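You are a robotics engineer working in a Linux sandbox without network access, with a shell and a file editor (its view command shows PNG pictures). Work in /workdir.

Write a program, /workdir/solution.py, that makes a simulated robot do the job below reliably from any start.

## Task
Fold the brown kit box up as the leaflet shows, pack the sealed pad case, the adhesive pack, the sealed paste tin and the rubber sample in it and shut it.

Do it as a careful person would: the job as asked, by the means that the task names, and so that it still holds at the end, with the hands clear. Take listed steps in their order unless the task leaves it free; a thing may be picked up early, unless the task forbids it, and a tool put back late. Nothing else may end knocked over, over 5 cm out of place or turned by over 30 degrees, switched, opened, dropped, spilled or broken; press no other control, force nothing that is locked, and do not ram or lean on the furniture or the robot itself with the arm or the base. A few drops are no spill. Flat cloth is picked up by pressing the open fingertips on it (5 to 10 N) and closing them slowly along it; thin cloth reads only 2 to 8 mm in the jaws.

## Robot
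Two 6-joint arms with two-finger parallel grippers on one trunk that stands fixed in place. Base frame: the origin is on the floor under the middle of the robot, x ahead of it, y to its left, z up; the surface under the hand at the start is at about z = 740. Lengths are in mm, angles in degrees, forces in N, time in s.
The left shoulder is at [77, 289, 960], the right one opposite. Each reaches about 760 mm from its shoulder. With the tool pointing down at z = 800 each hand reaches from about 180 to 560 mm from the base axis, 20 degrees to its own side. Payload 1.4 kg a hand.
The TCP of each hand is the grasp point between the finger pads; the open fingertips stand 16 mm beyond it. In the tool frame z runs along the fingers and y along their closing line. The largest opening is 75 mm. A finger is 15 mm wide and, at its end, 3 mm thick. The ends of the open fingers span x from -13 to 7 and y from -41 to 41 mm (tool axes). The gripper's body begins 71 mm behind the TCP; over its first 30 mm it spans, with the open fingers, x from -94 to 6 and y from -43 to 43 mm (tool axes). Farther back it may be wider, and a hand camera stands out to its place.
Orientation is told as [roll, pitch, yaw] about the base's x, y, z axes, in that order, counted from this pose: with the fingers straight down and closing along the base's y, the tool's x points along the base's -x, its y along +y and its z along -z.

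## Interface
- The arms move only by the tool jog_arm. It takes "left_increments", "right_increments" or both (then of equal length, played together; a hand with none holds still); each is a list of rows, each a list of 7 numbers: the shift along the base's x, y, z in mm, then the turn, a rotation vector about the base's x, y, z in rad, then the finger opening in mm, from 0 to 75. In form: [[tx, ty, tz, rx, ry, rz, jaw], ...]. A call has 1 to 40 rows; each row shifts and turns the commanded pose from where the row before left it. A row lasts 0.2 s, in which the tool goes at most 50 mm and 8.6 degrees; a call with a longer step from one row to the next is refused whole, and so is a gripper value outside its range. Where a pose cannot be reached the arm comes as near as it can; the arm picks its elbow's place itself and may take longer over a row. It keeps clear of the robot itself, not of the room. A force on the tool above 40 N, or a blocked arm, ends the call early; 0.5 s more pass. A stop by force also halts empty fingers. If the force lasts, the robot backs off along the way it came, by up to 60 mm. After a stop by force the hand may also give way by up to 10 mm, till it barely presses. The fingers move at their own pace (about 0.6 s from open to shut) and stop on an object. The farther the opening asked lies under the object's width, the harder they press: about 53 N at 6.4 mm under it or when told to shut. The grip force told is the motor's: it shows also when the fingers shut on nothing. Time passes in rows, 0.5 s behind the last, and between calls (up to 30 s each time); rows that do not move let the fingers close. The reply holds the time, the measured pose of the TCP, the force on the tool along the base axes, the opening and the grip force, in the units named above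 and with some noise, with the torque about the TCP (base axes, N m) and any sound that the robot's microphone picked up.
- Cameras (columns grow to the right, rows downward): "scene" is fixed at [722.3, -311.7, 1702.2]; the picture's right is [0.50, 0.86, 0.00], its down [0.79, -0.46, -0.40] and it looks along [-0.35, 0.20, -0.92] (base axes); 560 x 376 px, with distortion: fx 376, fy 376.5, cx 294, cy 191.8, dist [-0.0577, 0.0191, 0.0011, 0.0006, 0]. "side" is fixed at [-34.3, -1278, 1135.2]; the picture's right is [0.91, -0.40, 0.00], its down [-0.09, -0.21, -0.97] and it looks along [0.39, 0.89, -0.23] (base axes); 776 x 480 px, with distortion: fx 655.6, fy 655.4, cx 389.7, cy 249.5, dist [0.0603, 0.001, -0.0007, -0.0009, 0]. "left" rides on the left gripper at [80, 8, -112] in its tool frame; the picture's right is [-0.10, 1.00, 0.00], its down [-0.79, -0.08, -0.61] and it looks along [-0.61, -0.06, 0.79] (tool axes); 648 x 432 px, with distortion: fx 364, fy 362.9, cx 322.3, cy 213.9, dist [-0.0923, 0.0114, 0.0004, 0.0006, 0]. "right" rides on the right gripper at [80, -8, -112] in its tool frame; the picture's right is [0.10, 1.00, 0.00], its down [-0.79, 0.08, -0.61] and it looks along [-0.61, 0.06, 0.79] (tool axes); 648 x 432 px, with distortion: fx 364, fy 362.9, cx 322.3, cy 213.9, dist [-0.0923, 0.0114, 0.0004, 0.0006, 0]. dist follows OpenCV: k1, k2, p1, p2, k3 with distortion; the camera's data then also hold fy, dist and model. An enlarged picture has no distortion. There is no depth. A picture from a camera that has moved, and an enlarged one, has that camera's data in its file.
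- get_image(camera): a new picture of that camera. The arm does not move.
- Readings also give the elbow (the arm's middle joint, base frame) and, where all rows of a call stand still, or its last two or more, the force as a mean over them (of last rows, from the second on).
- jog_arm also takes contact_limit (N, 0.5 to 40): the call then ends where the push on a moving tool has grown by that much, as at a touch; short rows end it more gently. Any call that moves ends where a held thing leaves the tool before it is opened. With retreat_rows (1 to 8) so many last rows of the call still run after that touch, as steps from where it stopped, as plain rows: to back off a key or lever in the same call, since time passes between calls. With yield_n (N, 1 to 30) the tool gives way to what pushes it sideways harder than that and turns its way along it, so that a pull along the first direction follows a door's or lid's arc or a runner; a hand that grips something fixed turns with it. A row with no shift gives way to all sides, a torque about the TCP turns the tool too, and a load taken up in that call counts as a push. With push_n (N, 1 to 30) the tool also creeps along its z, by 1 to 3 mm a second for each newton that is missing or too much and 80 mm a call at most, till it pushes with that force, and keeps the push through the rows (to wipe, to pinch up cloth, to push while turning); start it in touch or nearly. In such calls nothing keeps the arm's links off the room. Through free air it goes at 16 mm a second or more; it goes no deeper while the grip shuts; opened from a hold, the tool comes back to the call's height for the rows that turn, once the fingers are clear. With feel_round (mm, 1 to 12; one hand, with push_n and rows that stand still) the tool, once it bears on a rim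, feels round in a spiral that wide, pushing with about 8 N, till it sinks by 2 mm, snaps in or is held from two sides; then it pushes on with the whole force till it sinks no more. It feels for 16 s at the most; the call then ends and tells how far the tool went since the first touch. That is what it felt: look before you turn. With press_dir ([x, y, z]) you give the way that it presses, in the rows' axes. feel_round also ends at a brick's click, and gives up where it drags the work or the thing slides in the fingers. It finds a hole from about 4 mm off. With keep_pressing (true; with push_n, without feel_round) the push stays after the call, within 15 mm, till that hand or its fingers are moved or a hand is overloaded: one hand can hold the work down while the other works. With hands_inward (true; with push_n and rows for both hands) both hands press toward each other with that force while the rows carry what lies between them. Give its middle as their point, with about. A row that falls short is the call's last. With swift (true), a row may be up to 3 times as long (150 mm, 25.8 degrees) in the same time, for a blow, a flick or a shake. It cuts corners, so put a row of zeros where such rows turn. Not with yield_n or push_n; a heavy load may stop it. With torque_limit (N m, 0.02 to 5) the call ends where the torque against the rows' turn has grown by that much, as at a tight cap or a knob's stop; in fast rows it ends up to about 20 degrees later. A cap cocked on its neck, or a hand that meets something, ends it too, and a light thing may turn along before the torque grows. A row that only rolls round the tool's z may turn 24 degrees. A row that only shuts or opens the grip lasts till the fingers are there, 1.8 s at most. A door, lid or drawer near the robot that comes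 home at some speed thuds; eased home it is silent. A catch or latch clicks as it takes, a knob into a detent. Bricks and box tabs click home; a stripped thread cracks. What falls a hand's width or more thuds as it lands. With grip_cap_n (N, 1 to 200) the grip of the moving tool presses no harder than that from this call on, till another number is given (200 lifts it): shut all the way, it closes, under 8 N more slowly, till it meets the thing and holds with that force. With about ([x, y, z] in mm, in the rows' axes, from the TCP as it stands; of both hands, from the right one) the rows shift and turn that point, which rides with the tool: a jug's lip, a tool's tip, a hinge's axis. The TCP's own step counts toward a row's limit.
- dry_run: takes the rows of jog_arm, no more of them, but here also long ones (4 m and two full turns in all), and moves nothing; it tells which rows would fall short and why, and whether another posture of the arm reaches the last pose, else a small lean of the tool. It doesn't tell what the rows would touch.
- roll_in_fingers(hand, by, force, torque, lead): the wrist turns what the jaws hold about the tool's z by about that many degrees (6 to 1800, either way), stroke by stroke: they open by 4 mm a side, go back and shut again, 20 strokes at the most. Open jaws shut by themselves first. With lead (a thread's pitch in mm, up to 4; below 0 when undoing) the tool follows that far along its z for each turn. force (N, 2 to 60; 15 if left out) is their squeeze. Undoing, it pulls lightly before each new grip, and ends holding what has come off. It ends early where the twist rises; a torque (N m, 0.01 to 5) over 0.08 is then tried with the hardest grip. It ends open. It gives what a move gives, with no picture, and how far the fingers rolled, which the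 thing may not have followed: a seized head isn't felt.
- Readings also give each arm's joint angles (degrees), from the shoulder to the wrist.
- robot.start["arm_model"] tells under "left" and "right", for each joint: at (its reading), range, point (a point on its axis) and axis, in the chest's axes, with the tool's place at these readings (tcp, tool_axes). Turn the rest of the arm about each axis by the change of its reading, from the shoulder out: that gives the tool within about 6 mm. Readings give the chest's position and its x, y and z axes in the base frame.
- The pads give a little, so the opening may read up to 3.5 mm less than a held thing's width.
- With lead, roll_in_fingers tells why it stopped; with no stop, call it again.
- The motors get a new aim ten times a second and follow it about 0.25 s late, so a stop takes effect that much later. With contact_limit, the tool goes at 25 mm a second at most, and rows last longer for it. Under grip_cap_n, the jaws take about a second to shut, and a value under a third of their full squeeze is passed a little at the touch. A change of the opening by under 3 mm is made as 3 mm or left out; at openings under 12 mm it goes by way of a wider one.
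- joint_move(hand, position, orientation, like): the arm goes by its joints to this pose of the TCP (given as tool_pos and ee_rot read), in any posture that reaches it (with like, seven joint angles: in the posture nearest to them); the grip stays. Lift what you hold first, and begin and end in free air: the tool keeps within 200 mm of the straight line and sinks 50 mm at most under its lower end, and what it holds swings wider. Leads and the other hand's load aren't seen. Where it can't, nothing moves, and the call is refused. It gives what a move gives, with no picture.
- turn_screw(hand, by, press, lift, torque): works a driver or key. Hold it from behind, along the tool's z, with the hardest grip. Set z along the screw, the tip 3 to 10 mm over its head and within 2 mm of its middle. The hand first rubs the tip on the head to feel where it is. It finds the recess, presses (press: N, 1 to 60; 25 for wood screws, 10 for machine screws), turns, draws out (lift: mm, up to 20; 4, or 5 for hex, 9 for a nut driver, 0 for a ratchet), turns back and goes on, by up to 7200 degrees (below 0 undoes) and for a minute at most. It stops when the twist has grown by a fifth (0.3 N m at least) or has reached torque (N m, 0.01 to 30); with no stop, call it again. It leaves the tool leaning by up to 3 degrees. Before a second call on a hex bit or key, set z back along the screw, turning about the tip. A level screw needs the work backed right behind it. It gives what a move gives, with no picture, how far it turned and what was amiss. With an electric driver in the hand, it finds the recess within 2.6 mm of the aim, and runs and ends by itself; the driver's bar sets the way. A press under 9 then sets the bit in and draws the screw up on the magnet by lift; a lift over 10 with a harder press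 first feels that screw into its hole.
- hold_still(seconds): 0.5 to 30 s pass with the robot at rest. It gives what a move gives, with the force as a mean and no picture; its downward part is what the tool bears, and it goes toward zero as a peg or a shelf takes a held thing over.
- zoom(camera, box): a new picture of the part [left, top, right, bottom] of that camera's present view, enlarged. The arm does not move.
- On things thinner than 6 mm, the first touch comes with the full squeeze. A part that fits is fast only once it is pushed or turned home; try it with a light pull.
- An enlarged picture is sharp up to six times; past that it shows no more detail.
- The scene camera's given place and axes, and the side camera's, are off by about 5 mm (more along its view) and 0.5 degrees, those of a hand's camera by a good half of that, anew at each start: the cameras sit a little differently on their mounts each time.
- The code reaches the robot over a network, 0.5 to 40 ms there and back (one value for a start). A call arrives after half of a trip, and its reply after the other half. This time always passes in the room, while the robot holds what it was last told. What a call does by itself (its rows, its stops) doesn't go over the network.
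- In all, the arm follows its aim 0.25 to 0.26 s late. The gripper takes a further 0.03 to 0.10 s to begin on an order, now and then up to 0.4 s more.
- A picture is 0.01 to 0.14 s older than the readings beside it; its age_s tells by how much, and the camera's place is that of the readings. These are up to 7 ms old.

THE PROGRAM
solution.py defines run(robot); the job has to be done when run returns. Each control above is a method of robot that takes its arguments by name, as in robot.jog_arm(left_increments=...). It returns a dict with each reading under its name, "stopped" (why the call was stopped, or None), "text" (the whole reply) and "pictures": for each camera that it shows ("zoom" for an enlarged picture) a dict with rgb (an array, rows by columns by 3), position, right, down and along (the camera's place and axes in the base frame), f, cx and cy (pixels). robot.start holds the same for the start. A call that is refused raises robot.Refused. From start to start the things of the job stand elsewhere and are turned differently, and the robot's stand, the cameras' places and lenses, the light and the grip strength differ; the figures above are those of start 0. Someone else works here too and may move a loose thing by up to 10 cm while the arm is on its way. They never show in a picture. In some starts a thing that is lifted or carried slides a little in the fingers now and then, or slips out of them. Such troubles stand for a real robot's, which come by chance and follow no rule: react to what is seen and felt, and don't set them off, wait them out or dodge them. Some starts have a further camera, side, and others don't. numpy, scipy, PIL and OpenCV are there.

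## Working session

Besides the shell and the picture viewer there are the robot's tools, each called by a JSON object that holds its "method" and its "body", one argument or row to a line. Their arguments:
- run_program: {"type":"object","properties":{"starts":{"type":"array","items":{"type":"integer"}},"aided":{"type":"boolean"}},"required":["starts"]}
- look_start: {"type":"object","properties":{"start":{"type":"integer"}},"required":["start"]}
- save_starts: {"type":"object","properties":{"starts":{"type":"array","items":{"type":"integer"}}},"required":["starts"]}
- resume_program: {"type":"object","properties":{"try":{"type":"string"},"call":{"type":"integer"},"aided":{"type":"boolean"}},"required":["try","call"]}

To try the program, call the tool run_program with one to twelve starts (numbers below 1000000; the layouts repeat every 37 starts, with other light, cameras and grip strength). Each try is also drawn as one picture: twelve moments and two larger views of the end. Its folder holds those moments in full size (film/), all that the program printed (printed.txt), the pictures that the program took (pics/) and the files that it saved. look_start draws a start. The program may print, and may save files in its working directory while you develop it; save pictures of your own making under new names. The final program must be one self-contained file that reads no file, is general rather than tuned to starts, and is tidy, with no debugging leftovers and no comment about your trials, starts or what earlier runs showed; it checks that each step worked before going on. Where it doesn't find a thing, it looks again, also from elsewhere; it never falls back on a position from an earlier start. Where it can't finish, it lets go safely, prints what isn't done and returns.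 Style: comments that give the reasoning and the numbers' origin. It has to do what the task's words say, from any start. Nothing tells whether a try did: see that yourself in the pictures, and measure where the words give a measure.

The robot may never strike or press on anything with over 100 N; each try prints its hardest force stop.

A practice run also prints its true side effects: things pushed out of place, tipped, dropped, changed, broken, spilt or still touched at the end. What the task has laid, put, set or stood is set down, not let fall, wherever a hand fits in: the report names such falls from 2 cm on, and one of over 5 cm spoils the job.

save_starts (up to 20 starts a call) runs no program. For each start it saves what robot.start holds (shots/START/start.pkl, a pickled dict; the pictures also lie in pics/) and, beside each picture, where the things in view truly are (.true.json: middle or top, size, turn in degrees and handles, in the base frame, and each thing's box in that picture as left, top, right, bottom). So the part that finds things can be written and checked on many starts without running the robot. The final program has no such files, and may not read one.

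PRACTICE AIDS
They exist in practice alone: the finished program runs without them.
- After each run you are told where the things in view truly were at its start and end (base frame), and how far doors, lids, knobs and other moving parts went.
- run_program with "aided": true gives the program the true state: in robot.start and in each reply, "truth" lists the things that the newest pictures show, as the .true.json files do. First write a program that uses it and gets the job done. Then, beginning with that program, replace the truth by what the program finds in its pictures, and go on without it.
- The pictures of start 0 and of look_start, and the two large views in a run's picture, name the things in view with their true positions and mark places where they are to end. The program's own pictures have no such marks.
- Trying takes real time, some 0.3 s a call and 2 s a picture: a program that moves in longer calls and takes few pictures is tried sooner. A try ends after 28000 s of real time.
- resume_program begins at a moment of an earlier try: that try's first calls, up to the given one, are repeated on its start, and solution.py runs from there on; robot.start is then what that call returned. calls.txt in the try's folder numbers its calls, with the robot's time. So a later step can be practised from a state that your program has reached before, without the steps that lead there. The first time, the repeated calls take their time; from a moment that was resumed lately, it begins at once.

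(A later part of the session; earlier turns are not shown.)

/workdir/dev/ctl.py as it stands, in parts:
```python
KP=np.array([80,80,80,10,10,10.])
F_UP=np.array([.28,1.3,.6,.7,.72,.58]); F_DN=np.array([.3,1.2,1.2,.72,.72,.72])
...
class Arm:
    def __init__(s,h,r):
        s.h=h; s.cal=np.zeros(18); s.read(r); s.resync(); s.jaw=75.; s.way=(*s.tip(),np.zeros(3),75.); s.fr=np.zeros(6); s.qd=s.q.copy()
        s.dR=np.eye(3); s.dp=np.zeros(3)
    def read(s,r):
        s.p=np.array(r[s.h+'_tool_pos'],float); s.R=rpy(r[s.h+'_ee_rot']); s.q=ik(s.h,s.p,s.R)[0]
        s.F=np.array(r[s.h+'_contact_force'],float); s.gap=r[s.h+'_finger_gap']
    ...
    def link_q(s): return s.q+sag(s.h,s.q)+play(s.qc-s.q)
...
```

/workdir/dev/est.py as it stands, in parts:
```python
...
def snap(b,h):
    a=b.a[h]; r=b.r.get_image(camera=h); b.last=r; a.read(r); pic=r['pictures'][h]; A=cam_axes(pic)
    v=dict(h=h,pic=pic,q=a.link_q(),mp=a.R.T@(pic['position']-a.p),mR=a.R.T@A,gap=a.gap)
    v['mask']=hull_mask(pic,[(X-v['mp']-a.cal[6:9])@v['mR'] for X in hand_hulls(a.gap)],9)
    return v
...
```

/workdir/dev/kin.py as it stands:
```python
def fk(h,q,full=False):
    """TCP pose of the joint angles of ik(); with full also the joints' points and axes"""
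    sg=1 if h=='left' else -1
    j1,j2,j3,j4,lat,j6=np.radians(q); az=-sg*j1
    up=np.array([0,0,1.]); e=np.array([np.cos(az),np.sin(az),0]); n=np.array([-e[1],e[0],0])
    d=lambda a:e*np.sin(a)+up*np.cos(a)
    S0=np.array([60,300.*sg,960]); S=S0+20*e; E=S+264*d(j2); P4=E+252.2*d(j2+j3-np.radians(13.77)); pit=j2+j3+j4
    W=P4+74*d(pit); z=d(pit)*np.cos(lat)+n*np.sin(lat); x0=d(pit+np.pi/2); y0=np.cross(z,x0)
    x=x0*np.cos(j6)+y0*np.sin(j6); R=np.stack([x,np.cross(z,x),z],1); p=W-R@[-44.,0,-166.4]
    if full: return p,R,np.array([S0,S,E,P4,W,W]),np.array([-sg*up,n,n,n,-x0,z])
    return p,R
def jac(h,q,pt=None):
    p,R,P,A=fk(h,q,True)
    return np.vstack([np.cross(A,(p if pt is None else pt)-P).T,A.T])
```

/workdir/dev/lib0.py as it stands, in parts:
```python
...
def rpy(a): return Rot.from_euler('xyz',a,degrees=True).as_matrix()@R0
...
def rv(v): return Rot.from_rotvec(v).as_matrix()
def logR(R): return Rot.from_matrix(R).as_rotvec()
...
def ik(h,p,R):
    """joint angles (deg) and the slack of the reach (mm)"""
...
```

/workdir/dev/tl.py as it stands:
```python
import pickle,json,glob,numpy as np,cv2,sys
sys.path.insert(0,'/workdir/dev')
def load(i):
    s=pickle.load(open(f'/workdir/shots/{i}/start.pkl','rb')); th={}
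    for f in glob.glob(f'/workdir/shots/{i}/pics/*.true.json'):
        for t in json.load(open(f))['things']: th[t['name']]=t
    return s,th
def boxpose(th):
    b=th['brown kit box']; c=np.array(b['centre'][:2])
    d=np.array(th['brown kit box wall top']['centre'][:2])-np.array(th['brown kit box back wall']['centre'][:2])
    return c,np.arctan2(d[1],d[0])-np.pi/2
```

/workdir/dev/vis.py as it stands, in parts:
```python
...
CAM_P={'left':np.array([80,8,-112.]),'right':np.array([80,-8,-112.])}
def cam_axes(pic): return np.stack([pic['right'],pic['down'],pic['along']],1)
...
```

```bash
cd /workdir; python3 - <<'E'
s=open('/workdir/dev/est.py').read()
s=s.replace("""r=b.r.get_image(camera=h); b.last=r; a.read(r); pic=r['pictures'][h]; A=cam_axes(pic)
    v=dict(h=h,pic=pic,q=a.link_q(),mp=a.R.T@(pic['position']-a.p),mR=a.R.T@A,gap=a.gap)""","""r=b.r.get_image(camera=h); pic=r['pictures'][h]; A=Rot.from_matrix(cam_axes(pic)).as_matrix()
    if 'truth' in r: b.last=dict(b.last,truth=r['truth'])
    a.R=A@a.mR.T; a.p=pic['position']-a.R@CAM_P[h]; a.q=ik(h,a.p,a.R)[0]
    v=dict(h=h,pic=pic,q=a.link_q(),mp=CAM_P[h],mR=a.mR,gap=a.gap)""")
open('/workdir/dev/est.py','w').write(s)
s=open('/workdir/dev/ctl.py').read()
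s=s.replace("s.dR=np.eye(3); s.dp=np.zeros(3)","s.mR=MOUNT[h]")
s=s.replace("KP=np.array","MOUNT={'left':rv(MVL),'right':rv(MVR)}\nKP=np.array",1)
import sys; sys.path.insert(0,'/workdir/dev')
from tl import *; from lib0 import *
np.set_printoptions(precision=4)
for h,k in (('left','MVL'),('right','MVR')):
    M=[];Pp=[]
    for i in range(37):
        st,_=load(i); pic=st['pictures'][h]; R=rpy(st[h+'_ee_rot'])
        M.append(logR(R.T@np.stack([pic['right'],pic['down'],pic['along']],1))); Pp.append(R.T@(pic['position']-st[h+'_tool_pos']))
    print(np.mean(M,0),np.std(M,0),np.mean(Pp,0),np.std(Pp,0)); s=s.replace(k,str(np.mean(M,0).round(4).tolist()))
print([ (round(load(i)[0]['pictures']['left']['f']),load(i)[0]['pictures']['left']['rgb'].shape[:2]) for i in range(0,37,4)])
open('/workdir/dev/ctl.py','w').write(s)
E
```

```text
[-0.4964 -0.5474  1.6015] [0.0014 0.0011 0.0011] [  80.2051    7.816  -111.475 ] [0.4343 0.3294 0.237 ]
[-0.5333 -0.4837  1.4155] [0.0013 0.0011 0.0012] [  80.0699   -8.0673 -112.0185] [0.7602 0.7598 0.1488]
[(364, (432, 648)), (364, (432, 648)), (364, (432, 648)), (364, (432, 648)), (364, (432, 648)), (364, (432, 648)), (364, (432, 648)), (364, (432, 648)), (364, (432, 648)), (364, (432, 648))]
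```

```bash
cd /workdir; ls -la . dev runs; cat build.sh
```

```text
.:
total 64
drwxr-xr-x  7 agent agent  4096 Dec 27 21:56 .
drwxr-xr-x 22 root  root   4096 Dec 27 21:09 ..
-rw-r--r--  1 agent agent   160 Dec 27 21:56 build.sh
drwxr-xr-x  2 agent agent  4096 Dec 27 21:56 dev
drwxr-xr-x  2 agent agent  4096 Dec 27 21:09 pics
drwxr-xr-x 15 agent agent  4096 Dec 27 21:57 runs
drwxr-xr-x 39 agent agent  4096 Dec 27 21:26 shots
-rw-r--r--  1 agent agent 21099 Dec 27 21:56 solution.py
drwxr-xr-x  3 agent agent  4096 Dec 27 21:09 start0

dev:
total 92
drwxr-xr-x 2 agent agent 4096 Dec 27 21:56 .
drwxr-xr-x 7 agent agent 4096 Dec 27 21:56 ..
-rw-r--r-- 1 agent agent 1508 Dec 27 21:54 cal1.py
-rw-r--r-- 1 agent agent 1390 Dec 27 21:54 cal2.py
-rw-r--r-- 1 agent agent 1990 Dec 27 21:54 cal3.py
-rw-r--r-- 1 agent agent 5166 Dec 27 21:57 ctl.py
-rw-r--r-- 1 agent agent  934 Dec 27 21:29 e1.py
-rw-r--r-- 1 agent agent 1386 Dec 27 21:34 e2.py
-rw-r--r-- 1 agent agent 1477 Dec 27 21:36 e3.py
-rw-r--r-- 1 agent agent  445 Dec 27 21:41 e4.py
-rw-r--r-- 1 agent agent 1521 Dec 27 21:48 e5.py
-rw-r--r-- 1 agent agent 1514 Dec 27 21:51 e6.py
-rw-r--r-- 1 agent agent  524 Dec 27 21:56 e7.py
-rw-r--r-- 1 agent agent 4155 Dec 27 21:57 est.py
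-rw-r--r-- 1 agent agent  837 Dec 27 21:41 kin.py
-rw-r--r-- 1 agent agent 4266 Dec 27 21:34 lib0.py
-rw-r--r-- 1 agent agent  840 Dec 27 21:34 mont.py
-rw-r--r-- 1 agent agent  531 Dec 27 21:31 tl.py
-rw-r--r-- 1 agent agent 6334 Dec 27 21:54 vis.py

runs:
total 60
drwxr-xr-x 15 agent agent 4096 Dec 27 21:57 .
drwxr-xr-x  7 agent agent 4096 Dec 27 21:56 ..
drwxr-xr-x  4 agent agent 4096 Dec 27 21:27 003_start6
drwxr-xr-x  4 agent agent 4096 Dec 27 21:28 004_start6
drwxr-xr-x  4 agent agent 4096 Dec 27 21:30 005_start0
drwxr-xr-x  4 agent agent 4096 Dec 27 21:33 006_start3
drwxr-xr-x  4 agent agent 4096 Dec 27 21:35 007_start18
drwxr-xr-x  4 agent agent 4096 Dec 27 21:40 008_start12
drwxr-xr-x  4 agent agent 4096 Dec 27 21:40 008_start3
drwxr-xr-x  4 agent agent 4096 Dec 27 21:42 009_start3
drwxr-xr-x  4 agent agent 4096 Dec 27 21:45 010_start18
drwxr-xr-x  4 agent agent 4096 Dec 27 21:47 011_start18
drwxr-xr-x  4 agent agent 4096 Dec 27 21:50 012_start18
drwxr-xr-x  4 agent agent 4096 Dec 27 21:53 013_start12
drwxr-xr-x  4 agent agent 4096 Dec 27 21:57 014_start12
cd /workdir; cat dev/lib0.py dev/kin.py dev/vis.py dev/est.py dev/ctl.py dev/$1.py > solution.py; python3 -c "import ast;ast.parse(open('solution.py').read())"
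```

```bash
cd /workdir; cat dev/lib0.py dev/kin.py dev/vis.py
```

```text
import numpy as np, cv2, time
from scipy.spatial.transform import Rotation as Rot
np.set_printoptions(precision=1,suppress=True,linewidth=200)
R0=np.diag([-1.,1.,-1.])
def rpy(a): return Rot.from_euler('xyz',a,degrees=True).as_matrix()@R0
def to_rpy(R): return Rot.from_matrix(R@R0.T).as_euler('xyz',degrees=True)
def rv(v): return Rot.from_rotvec(v).as_matrix()
def logR(R): return Rot.from_matrix(R).as_rotvec()
H=('left','right')
class Bot:
    def __init__(s,robot):
        s.r=robot; s.last=robot.start
        s.cp={h:s.pos(h) for h in H}; s.cR={h:s.rot(h) for h in H}; s.jaw={h:75. for h in H}
    def pos(s,h): return np.array(s.last[h+'_tool_pos'],float)
    def rot(s,h): return rpy(s.last[h+'_ee_rot'])
    def F(s,h): return np.array(s.last[h+'_contact_force'],float)
    def rows(s,h,p,R,jaw,n):
        d=(p-s.cp[h])/n; w=logR(R@s.cR[h].T)/n
        return [[*map(float,d),*map(float,w),float(jaw)]]*n
    def go(s,speed=30,still=0,**kw):
        tg={h:kw.pop(h) for h in H if h in kw}
        n=1
        for h,t in list(tg.items()):
            p,R,j=(list(t)+[None,None])[:3]
            p=s.cp[h] if p is None else np.array(p,float); R=s.cR[h] if R is None else R; j=s.jaw[h] if j is None else j
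            tg[h]=(p,R,j)
            n=max(n,int(np.ceil(np.linalg.norm(p-s.cp[h])/speed)),int(np.ceil(np.degrees(np.linalg.norm(logR(R@s.cR[h].T)))/7)))
        for h,(p,R,j) in tg.items():
            kw[h+'_increments']=s.rows(h,p,R,j,n)+[[0,0,0,0,0,0,float(j)]]*still
            s.cp[h],s.cR[h],s.jaw[h]=p,R,j
        s.last=s.r.jog_arm(**kw)
        for k in s.last:
            if 'reach' in k: print('   SHORT',k[:5],s.last[k]); h=k.split()[0]; s.cp[h],s.cR[h]=s.pos(h),s.rot(h)
        if s.last['stopped']:
            print('   STOP',s.last['stopped'])
            for h in tg: s.cp[h],s.cR[h]=s.pos(h),s.rot(h)
        for k in s.last:
            if 'sound' in k or 'hear' in k: print('   SOUND',s.last[k])
        return s.last
    def rep(s,h,tag=''):
        ex=[k for k in s.last if 'reach' in k]
        print(tag,h[0],'t',s.last['time_s'],'p',s.pos(h),'err',s.pos(h)-s.cp[h],'rerr',np.degrees(logR(s.rot(h)@s.cR[h].T)),'F',s.F(h),'gap',s.last[h+'_finger_gap'])
def proj(pic,P):
    P=np.atleast_2d(P)-pic['position']
    x=P@pic['right']/(P@pic['along']); y=P@pic['down']/(P@pic['along'])
    if 'dist' in pic:
        k1,k2,p1,p2,k3=pic['dist']; r=x*x+y*y; g=1+k1*r+k2*r*r+k3*r**3
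        x,y=x*g+2*p1*x*y+p2*(r+2*x*x), y*g+p1*(r+2*y*y)+2*p2*x*y
    return np.stack([pic['f']*x+pic['cx'],pic.get('fy',pic['f'])*y+pic['cy']],-1)
def zoom_at(robot,cam,P,half):
    pic=robot.start['pictures'][cam]
    u,v=proj(pic,P)[0]; w=half*pic['f']/((np.array(P)-pic['position'])@pic['along'])
    a=pic['rgb'].shape[0]/pic['rgb'].shape[1]
    return robot.zoom(camera=cam,box=[float(u-w),float(v-w*a),float(u+w),float(v+w*a)])['pictures']['zoom']
def ik(h,p,R):
    """joint angles (deg) and the slack of the reach (mm)"""
    sg=1 if h=='left' else -1
    W=np.array(p)+R@[-44.,0,-166.4]-[60,300*sg,960]
    az=np.arctan2(W[1],W[0]); e=np.array([np.cos(az),np.sin(az),0]); n=np.array([-e[1],e[0],0])
    z=R[:,2]; lat=np.arcsin(np.clip(z@n,-1,1)); pit=np.arctan2(z@e,z[2])%(2*np.pi)
    r=np.hypot(W[0],W[1])-20-74*np.sin(pit); hh=W[2]-74*np.cos(pit); D=np.hypot(r,hh)
    a,b=264.,252.2
    el=np.arccos(np.clip((D*D-a*a-b*b)/(2*a*b),-1,1))
    j2=np.arctan2(r,hh)-np.arctan2(b*np.sin(el),a+b*np.cos(el)); j3=el+np.radians(13.77); j4=pit-j2-j3
    x0=e*np.cos(pit)-np.array([0,0,1])*np.sin(pit); y0=np.cross(z,x0)
    j6=np.arctan2(R[:,0]@y0,R[:,0]@x0)
    return np.degrees([-sg*az,j2,j3,j4,lat,j6]),a+b-D
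def truth(b,tag='',cams=('scene',)):
    th={}
    for c in cams:
        r=b.r.get_image(camera=c)
        for t in r.get('truth',[]): th[t['name'].replace('brown kit box','B')]=t
    s=' '.join(''.join(w[0] for w in n.split()[1:])+'=%.0f'%t['now'] for n,t in sorted(th.items()) if 'now' in t)
    B=th.get('B'); print('  T',tag,s,(B['centre'],B['yaw'],B['tilt']) if B else '')
    return th
def tool(yaw,tilt=0,toward=0):
    """fingers tilted by `tilt` so that they point toward azimuth `toward`"""
    a=np.radians(toward)
    return rv(np.radians(tilt)*np.array([np.sin(a),-np.cos(a),0]))@rpy([0,0,yaw])
TIP=np.array([0,0,15.])
def fk(h,q,full=False):
    """TCP pose of the joint angles of ik(); with full also the joints' points and axes"""
    sg=1 if h=='left' else -1
    j1,j2,j3,j4,lat,j6=np.radians(q); az=-sg*j1
    up=np.array([0,0,1.]); e=np.array([np.cos(az),np.sin(az),0]); n=np.array([-e[1],e[0],0])
    d=lambda a:e*np.sin(a)+up*np.cos(a)
    S0=np.array([60,300.*sg,960]); S=S0+20*e; E=S+264*d(j2); P4=E+252.2*d(j2+j3-np.radians(13.77)); pit=j2+j3+j4
    W=P4+74*d(pit); z=d(pit)*np.cos(lat)+n*np.sin(lat); x0=d(pit+np.pi/2); y0=np.cross(z,x0)
    x=x0*np.cos(j6)+y0*np.sin(j6); R=np.stack([x,np.cross(z,x),z],1); p=W-R@[-44.,0,-166.4]
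    if full: return p,R,np.array([S0,S,E,P4,W,W]),np.array([-sg*up,n,n,n,-x0,z])
    return p,R
def jac(h,q,pt=None):
    p,R,P,A=fk(h,q,True)
    return np.vstack([np.cross(A,(p if pt is None else pt)-P).T,A.T])
# The blank, flat: u across (away from the robot), v along (toward the front wall).
def _sym(half): return half+[(-u,v) for u,v in half[::-1]]
def _panels():
    P={'floor':(None,None,None,_sym([(91.5,-86.5),(91.5,86.5)]))}
    P['fw']=('floor',(0,86.5),(1,0),_sym([(92.7,86.5),(92.7,139.5)]))
    P['wt']=('fw',(0,139.5),(1,0),_sym([(88.9,139.5),(88.5,146.3)]))
    P['iw']=('wt',(0,146.3),(1,0),_sym([(88.5,146.3),(85.7,196.7),(67.5,196.7),(65.7,199.5),(35,199.5),(33.2,196.7)]))
    P['bw']=('floor',(0,-86.5),(-1,0),_sym([(91.7,-139.8),(91.7,-86.5)]))
    P['l']=('bw',(0,-139.8),(-1,0),_sym([(88,-302.8),(88,-139.8)]))
    P['lf']=('l',(0,-302.8),(-1,0),_sym([(70.6,-347.8),(82.2,-302.8)]))
    for n,s in (('l',1),('r',-1)):
        m=lambda poly,t=1:[(s*u,t*v) for u,v in poly][::s*t]
        P[n+'s']=('floor',(s*91.5,0),(0,-s),m([(91.5,-83.5),(144.3,-83.5),(144.3,83.5),(91.5,83.5)]))
        ear=[(94.8,83.3),(142.5,83.3),(142.5,122.7),(132.4,142.7),(94.8,142.7)]
        P[n+'fe']=(n+'s',(0,83.3),(1,0),m(ear)); P[n+'be']=(n+'s',(0,-83.3),(-1,0),m(ear,-1))
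        P[n+'lw']=('l',(s*87,0),(0,-s),m([(88,-296.3),(131.8,-279),(131.8,-195.5),(123.5,-178),(114.3,-163.5),(105,-154),(96,-147.5),(88,-146.5)]))
    return P
PANELS=_panels()
SLOTS=[[(s*32,77.4),(s*32,82),(s*68.7,82),(s*68.7,77.4)][::s] for s in (1,-1)]
def panel_frames(ang):
    """panel -> (R,t): flat point (u,v,z over the bench) to box frame"""
    T={}
    for n,(par,pt,ax,_) in PANELS.items():
        if par is None: T[n]=(np.eye(3),np.zeros(3)); continue
        R=rv(np.radians(ang.get(n,0))*np.array([*ax,0.])); c=np.array([*pt,1.5]); Rp,tp=T[par]
        T[n]=(Rp@R,Rp@(c-R@c)+tp)
    return T
def _inside(poly,pts):
    poly=np.asarray(poly,float); x,y=pts[:,0,None],pts[:,1,None]; a=poly; b=np.roll(poly,-1,0)
    with np.errstate(divide='ignore',invalid='ignore'):
        return (((a[:,1]>y)!=(b[:,1]>y))&(x<a[:,0]+(y-a[:,1])*(b[:,0]-a[:,0])/(b[:,1]-a[:,1]))).sum(1)%2==1
def _samples(step=4):
    """points on the cut edges: panel, flat point, outward normal, width of the gap beyond"""
    out=[]
    for n,(_,_,_,poly) in PANELS.items():
        for pl in [poly]+(SLOTS if n=='floor' else []):
            pl=np.array(pl,float)
            for a,b in zip(pl,np.roll(pl,-1,0)):
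                L=np.linalg.norm(b-a)
                if L<4: continue
                k=max(1,int(L/step)); nrm=np.array([b[1]-a[1],a[0]-b[0]])/L
                for t in (np.arange(k)+.5)/k: out.append((n,a+(b-a)*t,nrm,pl.shape[0]==4 and n=='floor' and L<40))
    pts=np.array([o[1] for o in out]); nr=np.array([o[2] for o in out]); slot=np.array([o[3] for o in out])
    cov=lambda d:np.any([_inside(p[3],pts+nr*d) for p in PANELS.values()],0)&~slot
    return np.array([o[0] for o in out]),pts,nr,cov(0.6),cov(5)&~cov(0.6)
S_NAME,S_PT,S_NRM,S_CREASE,S_SLIT=_samples()
def hand_hulls(jaw):
    """convex pieces of a gripper, tool frame"""
    out=[]
    for s in (1,-1):
        g=jaw/2
        f=lambda rows:np.array([(x,s*y,z) for z,x0,x1,y0,y1 in rows for x in (x0,x1) for y in (g+y0,g+y1)],float)
        out+=[f([(16,-7,6,0,2.5),(-12,-33,6,0,7.5)]),f([(-12,-33,6,0,7.5),(-36,-57,6,0,18)]),f([(-36,-57,6,0,18),(-48,-88,6,0,24),(-66,-88,6,-22,24)])]
    out.append(np.array([(x,y,z) for x in (-94,7) for y in (-44,44) for z in (-64,-90)],float))
    return out
CAM_P={'left':np.array([80,8,-112.]),'right':np.array([80,-8,-112.])}
def cam_axes(pic): return np.stack([pic['right'],pic['down'],pic['along']],1)
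def project(pic,C):
    """points in the camera's own axes -> pixels"""
    z=np.maximum(C[:,2],1); x,y=C[:,0]/z,C[:,1]/z
    if 'dist' in pic:
        k1,k2,p1,p2,k3=pic['dist']; r=np.minimum(x*x+y*y,1.6); g=1+k1*r+k2*r*r+k3*r**3
        x,y=x*g+2*p1*x*y+p2*(r+2*x*x), y*g+p1*(r+2*y*y)+2*p2*x*y
    return np.stack([pic['f']*x+pic['cx'],pic.get('fy',pic['f'])*y+pic['cy']],-1)
def hull_mask(pic,hulls,grow):
    m=np.zeros(pic['rgb'].shape[:2],np.uint8)
    for C in hulls:
        if C[:,2].min()>5: cv2.fillConvexPoly(m,cv2.convexHull(np.clip(project(pic,C),-3000,3000).astype(np.int32)),1)
    return cv2.dilate(m,np.ones((2*grow+1,)*2,np.uint8))>0
def sample(img,q): return cv2.remap(img,q[...,0].astype(np.float32),q[...,1].astype(np.float32),cv2.INTER_LINEAR,borderMode=cv2.BORDER_REPLICATE)
def cardness(pic):
    f=cv2.GaussianBlur(pic['rgb'].astype(np.float32),(0,0),0.8); return f[...,0]-f[...,2]
def fit_flat(pic,Rc,pc,mask,ranges=(30,18,10,6,4,3)):
    """camera pose (in the box frame) from the outline of the flat blank"""
    f=cardness(pic); Hh,Ww=f.shape; k=~S_CREASE
    X=np.c_[S_PT[k],np.full(k.sum(),3.)]; Xn=X+np.c_[S_NRM[k],np.zeros(k.sum())]; slit=S_SLIT[k]
    R0_,p0=Rc.copy(),pc.copy()
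    for rng in ranges:
        C=(X-pc)@Rc; q=project(pic,C); t=project(pic,(X+np.c_[-S_NRM[k][:,1],S_NRM[k][:,0],0*X[:,0]]-pc)@Rc)-q
        n=np.c_[t[:,1],-t[:,0]]; n/=np.linalg.norm(n,axis=1)[:,None]+1e-9; n*=np.sign(((project(pic,(Xn-pc)@Rc)-q)*n).sum(1))[:,None]
        ok=(C[:,2]>30)&(q[:,0]>3)&(q[:,0]<Ww-4)&(q[:,1]>3)&(q[:,1]<Hh-4)&(np.hypot(C[:,0],C[:,1])<1.25*C[:,2])
        ok[ok]=~mask[q[ok,1].astype(int),q[ok,0].astype(int)]
        if rng>8: ok&=~slit
        if ok.sum()<20: return None
        s=np.arange(-rng-1,rng+1.1,.5); Q=q[ok,None]+n[ok,None]*s[:,None]; prof=sample(f,Q)
        g=(prof[:,:-4]-prof[:,4:]); sc=s[2:-2]; g[sample(mask.astype(np.float32),Q)[:,2:-2]>0]=0
        i=np.argmax(g*(1-0.3*(sc/rng)**2),1); r=np.arange(len(i)); i=np.clip(i,1,len(sc)-2)
        a,b,c=g[r,i-1],g[r,i],g[r,i+1]; d=sc[i]+0.5*np.clip((a-c)/(2*(a-2*b+c)-1e-6),-1,1)
        good=b>0.25*np.percentile(b,70); tgt=(q[ok]+n[ok]*d[:,None])[good]; Xo=X[ok][good]; no=n[ok][good]; sig=max(.4,rng/5)
        for _ in range(4):
            res=lambda R,p:((project(pic,(Xo-p)@R)-tgt)*no).sum(1)
            r0=res(Rc,pc); J=np.stack([res(Rc,pc+e*.1)-r0 for e in np.eye(3)]+[res(rv(e*np.radians(.01))@Rc,pc)-r0 for e in np.eye(3)],1)/([.1]*3+[.01]*3)
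            w=1/(1+(r0/sig)**2)**2/sig**2/4; Pm=np.diag([1/10**2]*3+[1/3**2]*3); x=np.r_[pc-p0,np.degrees(logR(Rc@R0_.T))]
            A=J.T@(J*w[:,None])+Pm; dx=-np.linalg.solve(A,J.T@(w*r0)+Pm@x)
            pc=pc+dx[:3]; Rc=rv(np.radians(dx[3:]))@Rc
    return dict(R=Rc,p=pc,info=A,n=int(ok.sum()),inl=float((np.abs(r0)<1).sum()/ok.sum()),rms=float(np.median(np.abs(r0))),q=q[ok])
```

```bash
cd /workdir; cat dev/est.py dev/ctl.py dev/e7.py dev/tl.py dev/mont.py
```

```text
LASH=np.array([.17,.09,.04,.07,.1,.12]); SAG=np.array([0,.04,.07,.1,.1,0]); DROOP=np.array([0,0,0,.1,.1,.4])
CAL_SD=np.r_[.6,.6,.6,3.5,3.5,3.5, 3,3,3,.3,.3,.3, 14,8,8,.7,1,.3]
def gravity(h,q):
    p,R,P,A=fk(h,q,True)
    ms=[(1.2,(P[1]+P[2])/2),(1.0,(P[2]+P[3])/2),(.45,(P[3]+P[4])/2),(.4,P[4]+R[:,2]*20),(.65,p+R@[-40,0,-80])]
    m=np.array([0]+[a for a,_ in ms]); c=np.array([P[0]]+[a for _,a in ms])
    M=np.cumsum(m[::-1])[::-1]; d=np.cumsum((m[:,None]*c)[::-1],0)[::-1]-M[:,None]*P
    return 9.81e-3*(d[:,0]*A[:,1]-d[:,1]*A[:,0])
def sag(h,q): g=gravity(h,q); return SAG*g+DROOP*np.tanh(g/.05)
def play(lag): return -LASH*np.clip(lag/[.25,1,.6,.6,.6,.5],-1,1)
def true_tcp(h,q,cal):
    p,R=fk(h,q+cal[:6]); S=np.array([60,300 if h=='left' else -300,920.]); B=rv(np.radians(cal[15:18]))
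    return S+B@(p-S)+cal[12:15],B@R
def motor_q(h,p,R,cal):
    S=np.array([60,300 if h=='left' else -300,920.]); B=rv(np.radians(cal[15:18]))
    q,slack=ik(h,S+B.T@(p-cal[12:15]-S),B.T@R)
    return q-cal[:6]-sag(h,q),slack
def view_pose(v,cal):
    p,R=true_tcp(v['h'],v['q'],cal)
    return p+R@(v['mp']+cal[6:9]),R@rv(np.radians(cal[9:12]))@v['mR']
def frame(pose):
    return np.array([pose[0],pose[1],740.]),rv([0,0,np.radians(pose[2])])
def adjust(views,cals,pose0):
    from scipy.optimize import least_squares
    def res(z):
        cal={'left':z[:18],'right':z[18:36]}; c,Rb=frame(z[36:]); r=[z[:18]/CAL_SD,z[18:36]/CAL_SD,(z[36:]-pose0)/[10,10,1.5]]
        for v in views:
            p,R=view_pose(v,cal[v['h']]); r.append(v['L']@np.r_[Rb.T@(p-c)-v['fit']['p'],np.degrees(logR(Rb.T@R@v['fit']['R'].T))])
        return np.concatenate(r)
    r=least_squares(res,np.r_[cals['left'],cals['right'],pose0],x_scale=np.r_[CAL_SD,CAL_SD,10,10,1.5],loss='soft_l1',f_scale=2.5,max_nfev=12)
    return {'left':r.x[:18],'right':r.x[18:36]},r.x[36:],r.fun[39:].reshape(-1,6)
def snap(b,h):
    a=b.a[h]; r=b.r.get_image(camera=h); pic=r['pictures'][h]; A=Rot.from_matrix(cam_axes(pic)).as_matrix()
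    if 'truth' in r: b.last=dict(b.last,truth=r['truth'])
    a.R=A@a.mR.T; a.p=pic['position']-a.R@CAM_P[h]; a.q=ik(h,a.p,a.R)[0]
    v=dict(h=h,pic=pic,q=a.link_q(),mp=CAM_P[h],mR=a.mR,gap=a.gap)
    v['mask']=hull_mask(pic,[(X-v['mp']-a.cal[6:9])@v['mR'] for X in hand_hulls(a.gap)],9)
    return v
def fit_view(v,cal,pose,rng):
    c,Rb=frame(pose); p,R=view_pose(v,cal); best=None
    for tr in range(60):
        k=min(tr,8)/8
        F=fit_flat(v['pic'],Rb.T@rv(rng.normal(0,.045*k,3))@R,Rb.T@(p-c)+rng.normal(0,7*k,3),v['mask'])
        if F and (best is None or F['inl']>best['inl']): best=F
        if best and best['inl']>.8: break
    if best is None or best['inl']<.6 or best['n']<80: return False
    v['fit']=fit_flat(v['pic'],best['R'],best['p'],v['mask'],(4,3,3))
    v['L']=np.linalg.cholesky(np.linalg.inv(np.linalg.inv(v['fit']['info'])+np.diag([.4**2]*3+[.08**2]*3))).T
    return True
def feasible(h,p,R,cal=np.zeros(18),m=0):
    q,sl=motor_q(h,p-R@TIP,R,cal)
    return sl>6+m and abs(q[3])<84-m/2 and abs(q[4])<80 and abs(q[5])<115-m/2 and q[2]<165
def calibrate(b,pose):
    rng=np.random.default_rng(0); views=[]; cals={h:np.zeros(18) for h in H}
    for h,o,sg in (('right','left',-1),('left','right',1)):
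        b.go(**{o:dict(p=[270,-sg*330,900],R=tool(0))},speed=40,still=0)
        for roll,tilt,side,dv,z in ((0,0,0,0,150),(70,20,60,20,130),(30,30,0,-20,120),(-30,25,-70,0,130),(-75,15,-40,20,110),(0,20,80,30,100)):
            c,Rb=frame(pose)
            for k in np.arange(0,1,.05):
                p=c+Rb@[-50,dv+sg*20,z]; S=np.array([60,sg*300,p[2]]); p=p+(S-p)*k*.5
                az=np.degrees(np.arctan2(*(p-S)[1::-1]))
                R=(tool(0,k*40,az)@R0)@tool(az+roll,tilt,az+side)
                if feasible(h,p,R,cals[h],8): break
            b.go(**{h:dict(p=p,R=R)},speed=35,still=2)
            v=snap(b,h)
            if fit_view(v,cals[h],pose,rng):
                views.append(v); cals,pose,res=adjust(views,cals,pose)
                for g in H: b.a[g].set_cal(cals[g])
            else: print('view failed',h,roll)
    print('cal res',np.sqrt((res**2).mean(1)),pose); b.views=views
    return pose
MOUNT={'left':rv([-0.4964, -0.5474, 1.6015]),'right':rv([-0.5333, -0.4837, 1.4155])}
KP=np.array([80,80,80,10,10,10.])
F_UP=np.array([.28,1.3,.6,.7,.72,.58]); F_DN=np.array([.3,1.2,1.2,.72,.72,.72])
def lerp(a,b,n):
    """n waypoints (p,R,F,jaw) from a (left out) to b"""
    w=logR(b[1]@a[1].T)
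    return [(a[0]+(b[0]-a[0])*t,rv(w*t)@a[1],a[2]+(b[2]-a[2])*t,b[3]) for t in np.arange(1,n+1)/n]
class Arm:
    def __init__(s,h,r):
        s.h=h; s.cal=np.zeros(18); s.read(r); s.resync(); s.jaw=75.; s.way=(*s.tip(),np.zeros(3),75.); s.fr=np.zeros(6); s.qd=s.q.copy()
        s.mR=MOUNT[h]
    def read(s,r):
        s.p=np.array(r[s.h+'_tool_pos'],float); s.R=rpy(r[s.h+'_ee_rot']); s.q=ik(s.h,s.p,s.R)[0]
        s.F=np.array(r[s.h+'_contact_force'],float); s.gap=r[s.h+'_finger_gap']
    def resync(s): s.cp,s.cR,s.qc=s.p.copy(),s.R.copy(),s.q.copy(); s.fr=np.zeros(6); s.qd=s.q.copy()
    def lost(s): s.resync(); s.way=(*s.tip(),np.zeros(3),s.jaw)
    def link_q(s): return s.q+sag(s.h,s.q)+play(s.qc-s.q)
    def tip(s): p,R=true_tcp(s.h,s.link_q(),s.cal); return p+R@TIP,R
    def q_of(s,p,R): return motor_q(s.h,p-R@TIP,R,s.cal)[0]
    def set_cal(s,cal):
        s.cal=cal; p,R=true_tcp(s.h,s.qd+sag(s.h,s.qd),cal); s.way=(p+R@TIP,R,*s.way[2:])
    def row(s,qc,jaw):
        p,R=fk(s.h,qc); d=p-s.cp; w=logR(R@s.cR.T)
        k=max(1,np.linalg.norm(d)/49,np.degrees(np.linalg.norm(w))/8.5); d/=k; w/=k
        s.cp=s.cp+d; s.cR=rv(w)@s.cR; s.qc=qc; s.jaw=jaw
        return [*map(float,d),*map(float,w),float(jaw)]
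    def rows(s,ways):
        out=[]
        for p,R,F,jaw in ways:
            q=s.q_of(p,R); d=q-s.qd
            s.fr=np.clip(s.fr+8*d,-F_DN-LASH,F_UP+LASH); s.qd=q
            pm,Rm=fk(s.h,q+s.cal[:6]); s.ff=np.degrees(jac(s.h,q+s.cal[:6],pm+Rm@TIP)[:3].T@F/1000/KP)
            out.append(s.row(q+s.fr+s.ff,jaw)); s.way=(p,R,F,jaw)
        return out
    def push(s):
        """force that the tip exerts, from the joints' lag (friction included)"""
        J=jac(s.h,s.q,s.p+s.R@TIP)[:3]/1000; w=1/np.array([.45,1.8,1.3,.14,.14,.14])
        return np.linalg.lstsq(J.T*w[:,None],np.radians(s.qc-s.q)*KP*w,rcond=None)[0]
class Rig:
    def __init__(s,robot):
        s.r=robot; s.last=robot.start; s.a={h:Arm(h,robot.start) for h in H}
    def send(s,rows,**kw):
        n=max(map(len,rows.values()))
        for i in range(0,n,40):
            s.last=s.r.jog_arm(**{h+'_increments':r[i:i+40] for h,r in rows.items()},**kw)
            for a in s.a.values(): a.read(s.last)
            bad=False
            for k in s.last:
                if 'reach' in k: print('   SHORT',k[:5],s.last[k]); s.a[k.split()[0]].lost(); bad=True
                if 'sound' in k or 'hear' in k or 'micro' in k: print('   SOUND',s.last[k])
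            if s.last['stopped']:
                print('   STOP',s.last['stopped']); bad=True
                for h in rows: s.a[h].lost()
            if bad: return False
        return True
    def go(s,speed=25,still=1,n=1,**kw):
        """each hand: dict or list of dicts with p,R,F,jaw (kept if left out)"""
        tg={h:kw.pop(h) for h in H if h in kw}; tg={h:t if isinstance(t,list) else [t] for h,t in tg.items()}
        rows={h:[] for h in tg}
        for i in range(max(map(len,tg.values()))):
            seg={}; m=n
            for h,t in tg.items():
                a=s.a[h].way; d=t[i] if i<len(t) else {}
                b=(np.array(d.get('p',a[0]),float),d.get('R',a[1]),np.array(d.get('F',a[2]),float),d.get('jaw',a[3])); seg[h]=(a,b)
                m=max(m,int(np.ceil(max(np.linalg.norm(b[0]-a[0])/speed,np.degrees(np.linalg.norm(logR(b[1]@a[1].T)))/6,np.linalg.norm(b[2]-a[2])/2.5))))
            for h,(a,b) in seg.items(): rows[h]+=s.a[h].rows(lerp(a,b,m))
        for h in rows: rows[h]+=[[0.]*6+[float(s.a[h].jaw)]]*still
        return s.send(rows,**kw)
    def settle(s,*hs,tol=0.8,tries=4):
        for _ in range(tries):
            rows={}
            for h in hs:
                a=s.a[h]
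                if np.linalg.norm(a.tip()[0]-a.way[0])<tol: continue
                e=a.qd-a.q-play(a.qc-a.q); lag=a.qc-a.q; lim=np.where(e>0,F_UP,-F_DN)
                # a joint that already pulls the right way only needs the rest added; one that doesn't must cross its play
                new=np.where(lag*np.sign(e)>0.6*np.abs(lim),a.qc+e,a.qd+0.85*lim)
                new=np.where(np.abs(e)>0.06,new,a.qc); a.fr=new-a.qd
                rows[h]=[a.row(new,a.jaw),[0.]*6+[float(a.jaw)]]
            if not rows: break
            s.send(rows)
    def rep(s,h,tag=''):
        a=s.a[h]; print(tag,h[0],'t',s.last['time_s'],'tip',a.tip()[0],'err',a.tip()[0]-a.way[0],'lag',a.qc-a.q,'F',a.F,'push',a.push(),'gap',a.gap)
def ang(b,*names):
    d={''.join(w[0] for w in t['name'].split()[3:]):t['now'] for t in b.last.get('truth',[]) if 'now' in t}
    return ' '.join('%s=%.1f'%(n,d[n]) for n in (names or sorted(d)) if n in d)
def boxframe(r):
    T={t['name']:t for t in r['truth']}; B=T['brown kit box']
    c=np.array(B['centre']); c[2]=740; ya=B['yaw']+180 if B['yaw']<0 else B['yaw']-180
    Rb=rv([0,0,np.radians(ya)]); return c,ya,Rb,(lambda u,v,z: c+Rb@[u,v,z]),(lambda *x:Rb@x)
def run(robot):
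    import pickle
    b=Rig(robot); c,ya,Rb,P,V=boxframe(robot.start)
    pose=calibrate(b,np.array([c[0],c[1],ya]))
    for h in H: print(h,b.a[h].cal)
    b.go(left=dict(p=[300,150,880],R=tool(0),jaw=0),right=dict(p=[300,-250,880],R=tool(0),jaw=0),still=3)
    pickle.dump((b.a,pose),open('state.pkl','wb')) if 0 else None
    print('STATE',repr(dict(pose=pose.round(3).tolist(),**{h:(b.a[h].cal.round(3).tolist(),b.a[h].qc.round(3).tolist()) for h in H})))
    pickle.dump(b.views,open('views.pkl','wb'))
import pickle,json,glob,numpy as np,cv2,sys
sys.path.insert(0,'/workdir/dev')
def load(i):
    s=pickle.load(open(f'/workdir/shots/{i}/start.pkl','rb')); th={}
    for f in glob.glob(f'/workdir/shots/{i}/pics/*.true.json'):
        for t in json.load(open(f))['things']: th[t['name']]=t
    return s,th
def boxpose(th):
    b=th['brown kit box']; c=np.array(b['centre'][:2])
    d=np.array(th['brown kit box wall top']['centre'][:2])-np.array(th['brown kit box back wall']['centre'][:2])
    return c,np.arctan2(d[1],d[0])-np.pi/2
import cv2,glob,sys,numpy as np,os
# usage: mont.py pattern cols width [indices]
d=sorted(glob.glob('/workdir/runs/*'))[-1] if not os.environ.get('RUN') else glob.glob('/workdir/runs/'+os.environ['RUN']+'*')[0]
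f=sorted(glob.glob(d+'/'+sys.argv[1]),key=lambda x:[int(t) if t.isdigit() else t for t in __import__('re').split(r'(\d+)',x)]); cols=int(sys.argv[2]); w=int(sys.argv[3])
if len(sys.argv)>4: f=eval('f['+sys.argv[4]+']') if ':' in sys.argv[4] else [f[int(i)] for i in sys.argv[4].split(',')]
ims=[]
for x in f:
    a=cv2.imread(x); a=cv2.resize(a,(w,int(w*0.64)),interpolation=cv2.INTER_AREA); cv2.putText(a,os.path.basename(x)[:-4],(3,14),0,0.45,(0,255,255),1); ims.append(a)
while len(ims)%cols: ims.append(ims[0]*0)
cv2.imwrite('/tmp/m.png',np.vstack([np.hstack(ims[i:i+cols]) for i in range(0,len(ims),cols)]))
print(d,len(f))
```

```bash
cd /workdir; sh build.sh e7; ls start0/pics runs/013_start12 runs/013_start12/film | head -60
```

```text
runs/013_start12:
calls.txt
film
film.png
pics
printed.txt
solution.py

runs/013_start12/film:
00_0s.png
01_6s.png
02_8s.png
03_13s.png
04_18s.png
05_24s.png
06_35s.png
07_41s.png
08_52s.png
09_62s.png
10_73s.png
11_73s.png

start0/pics:
000_left.json
000_left.png
000_right.json
000_right.png
000_scene.json
000_scene.png
000_side.json
000_side.png
```

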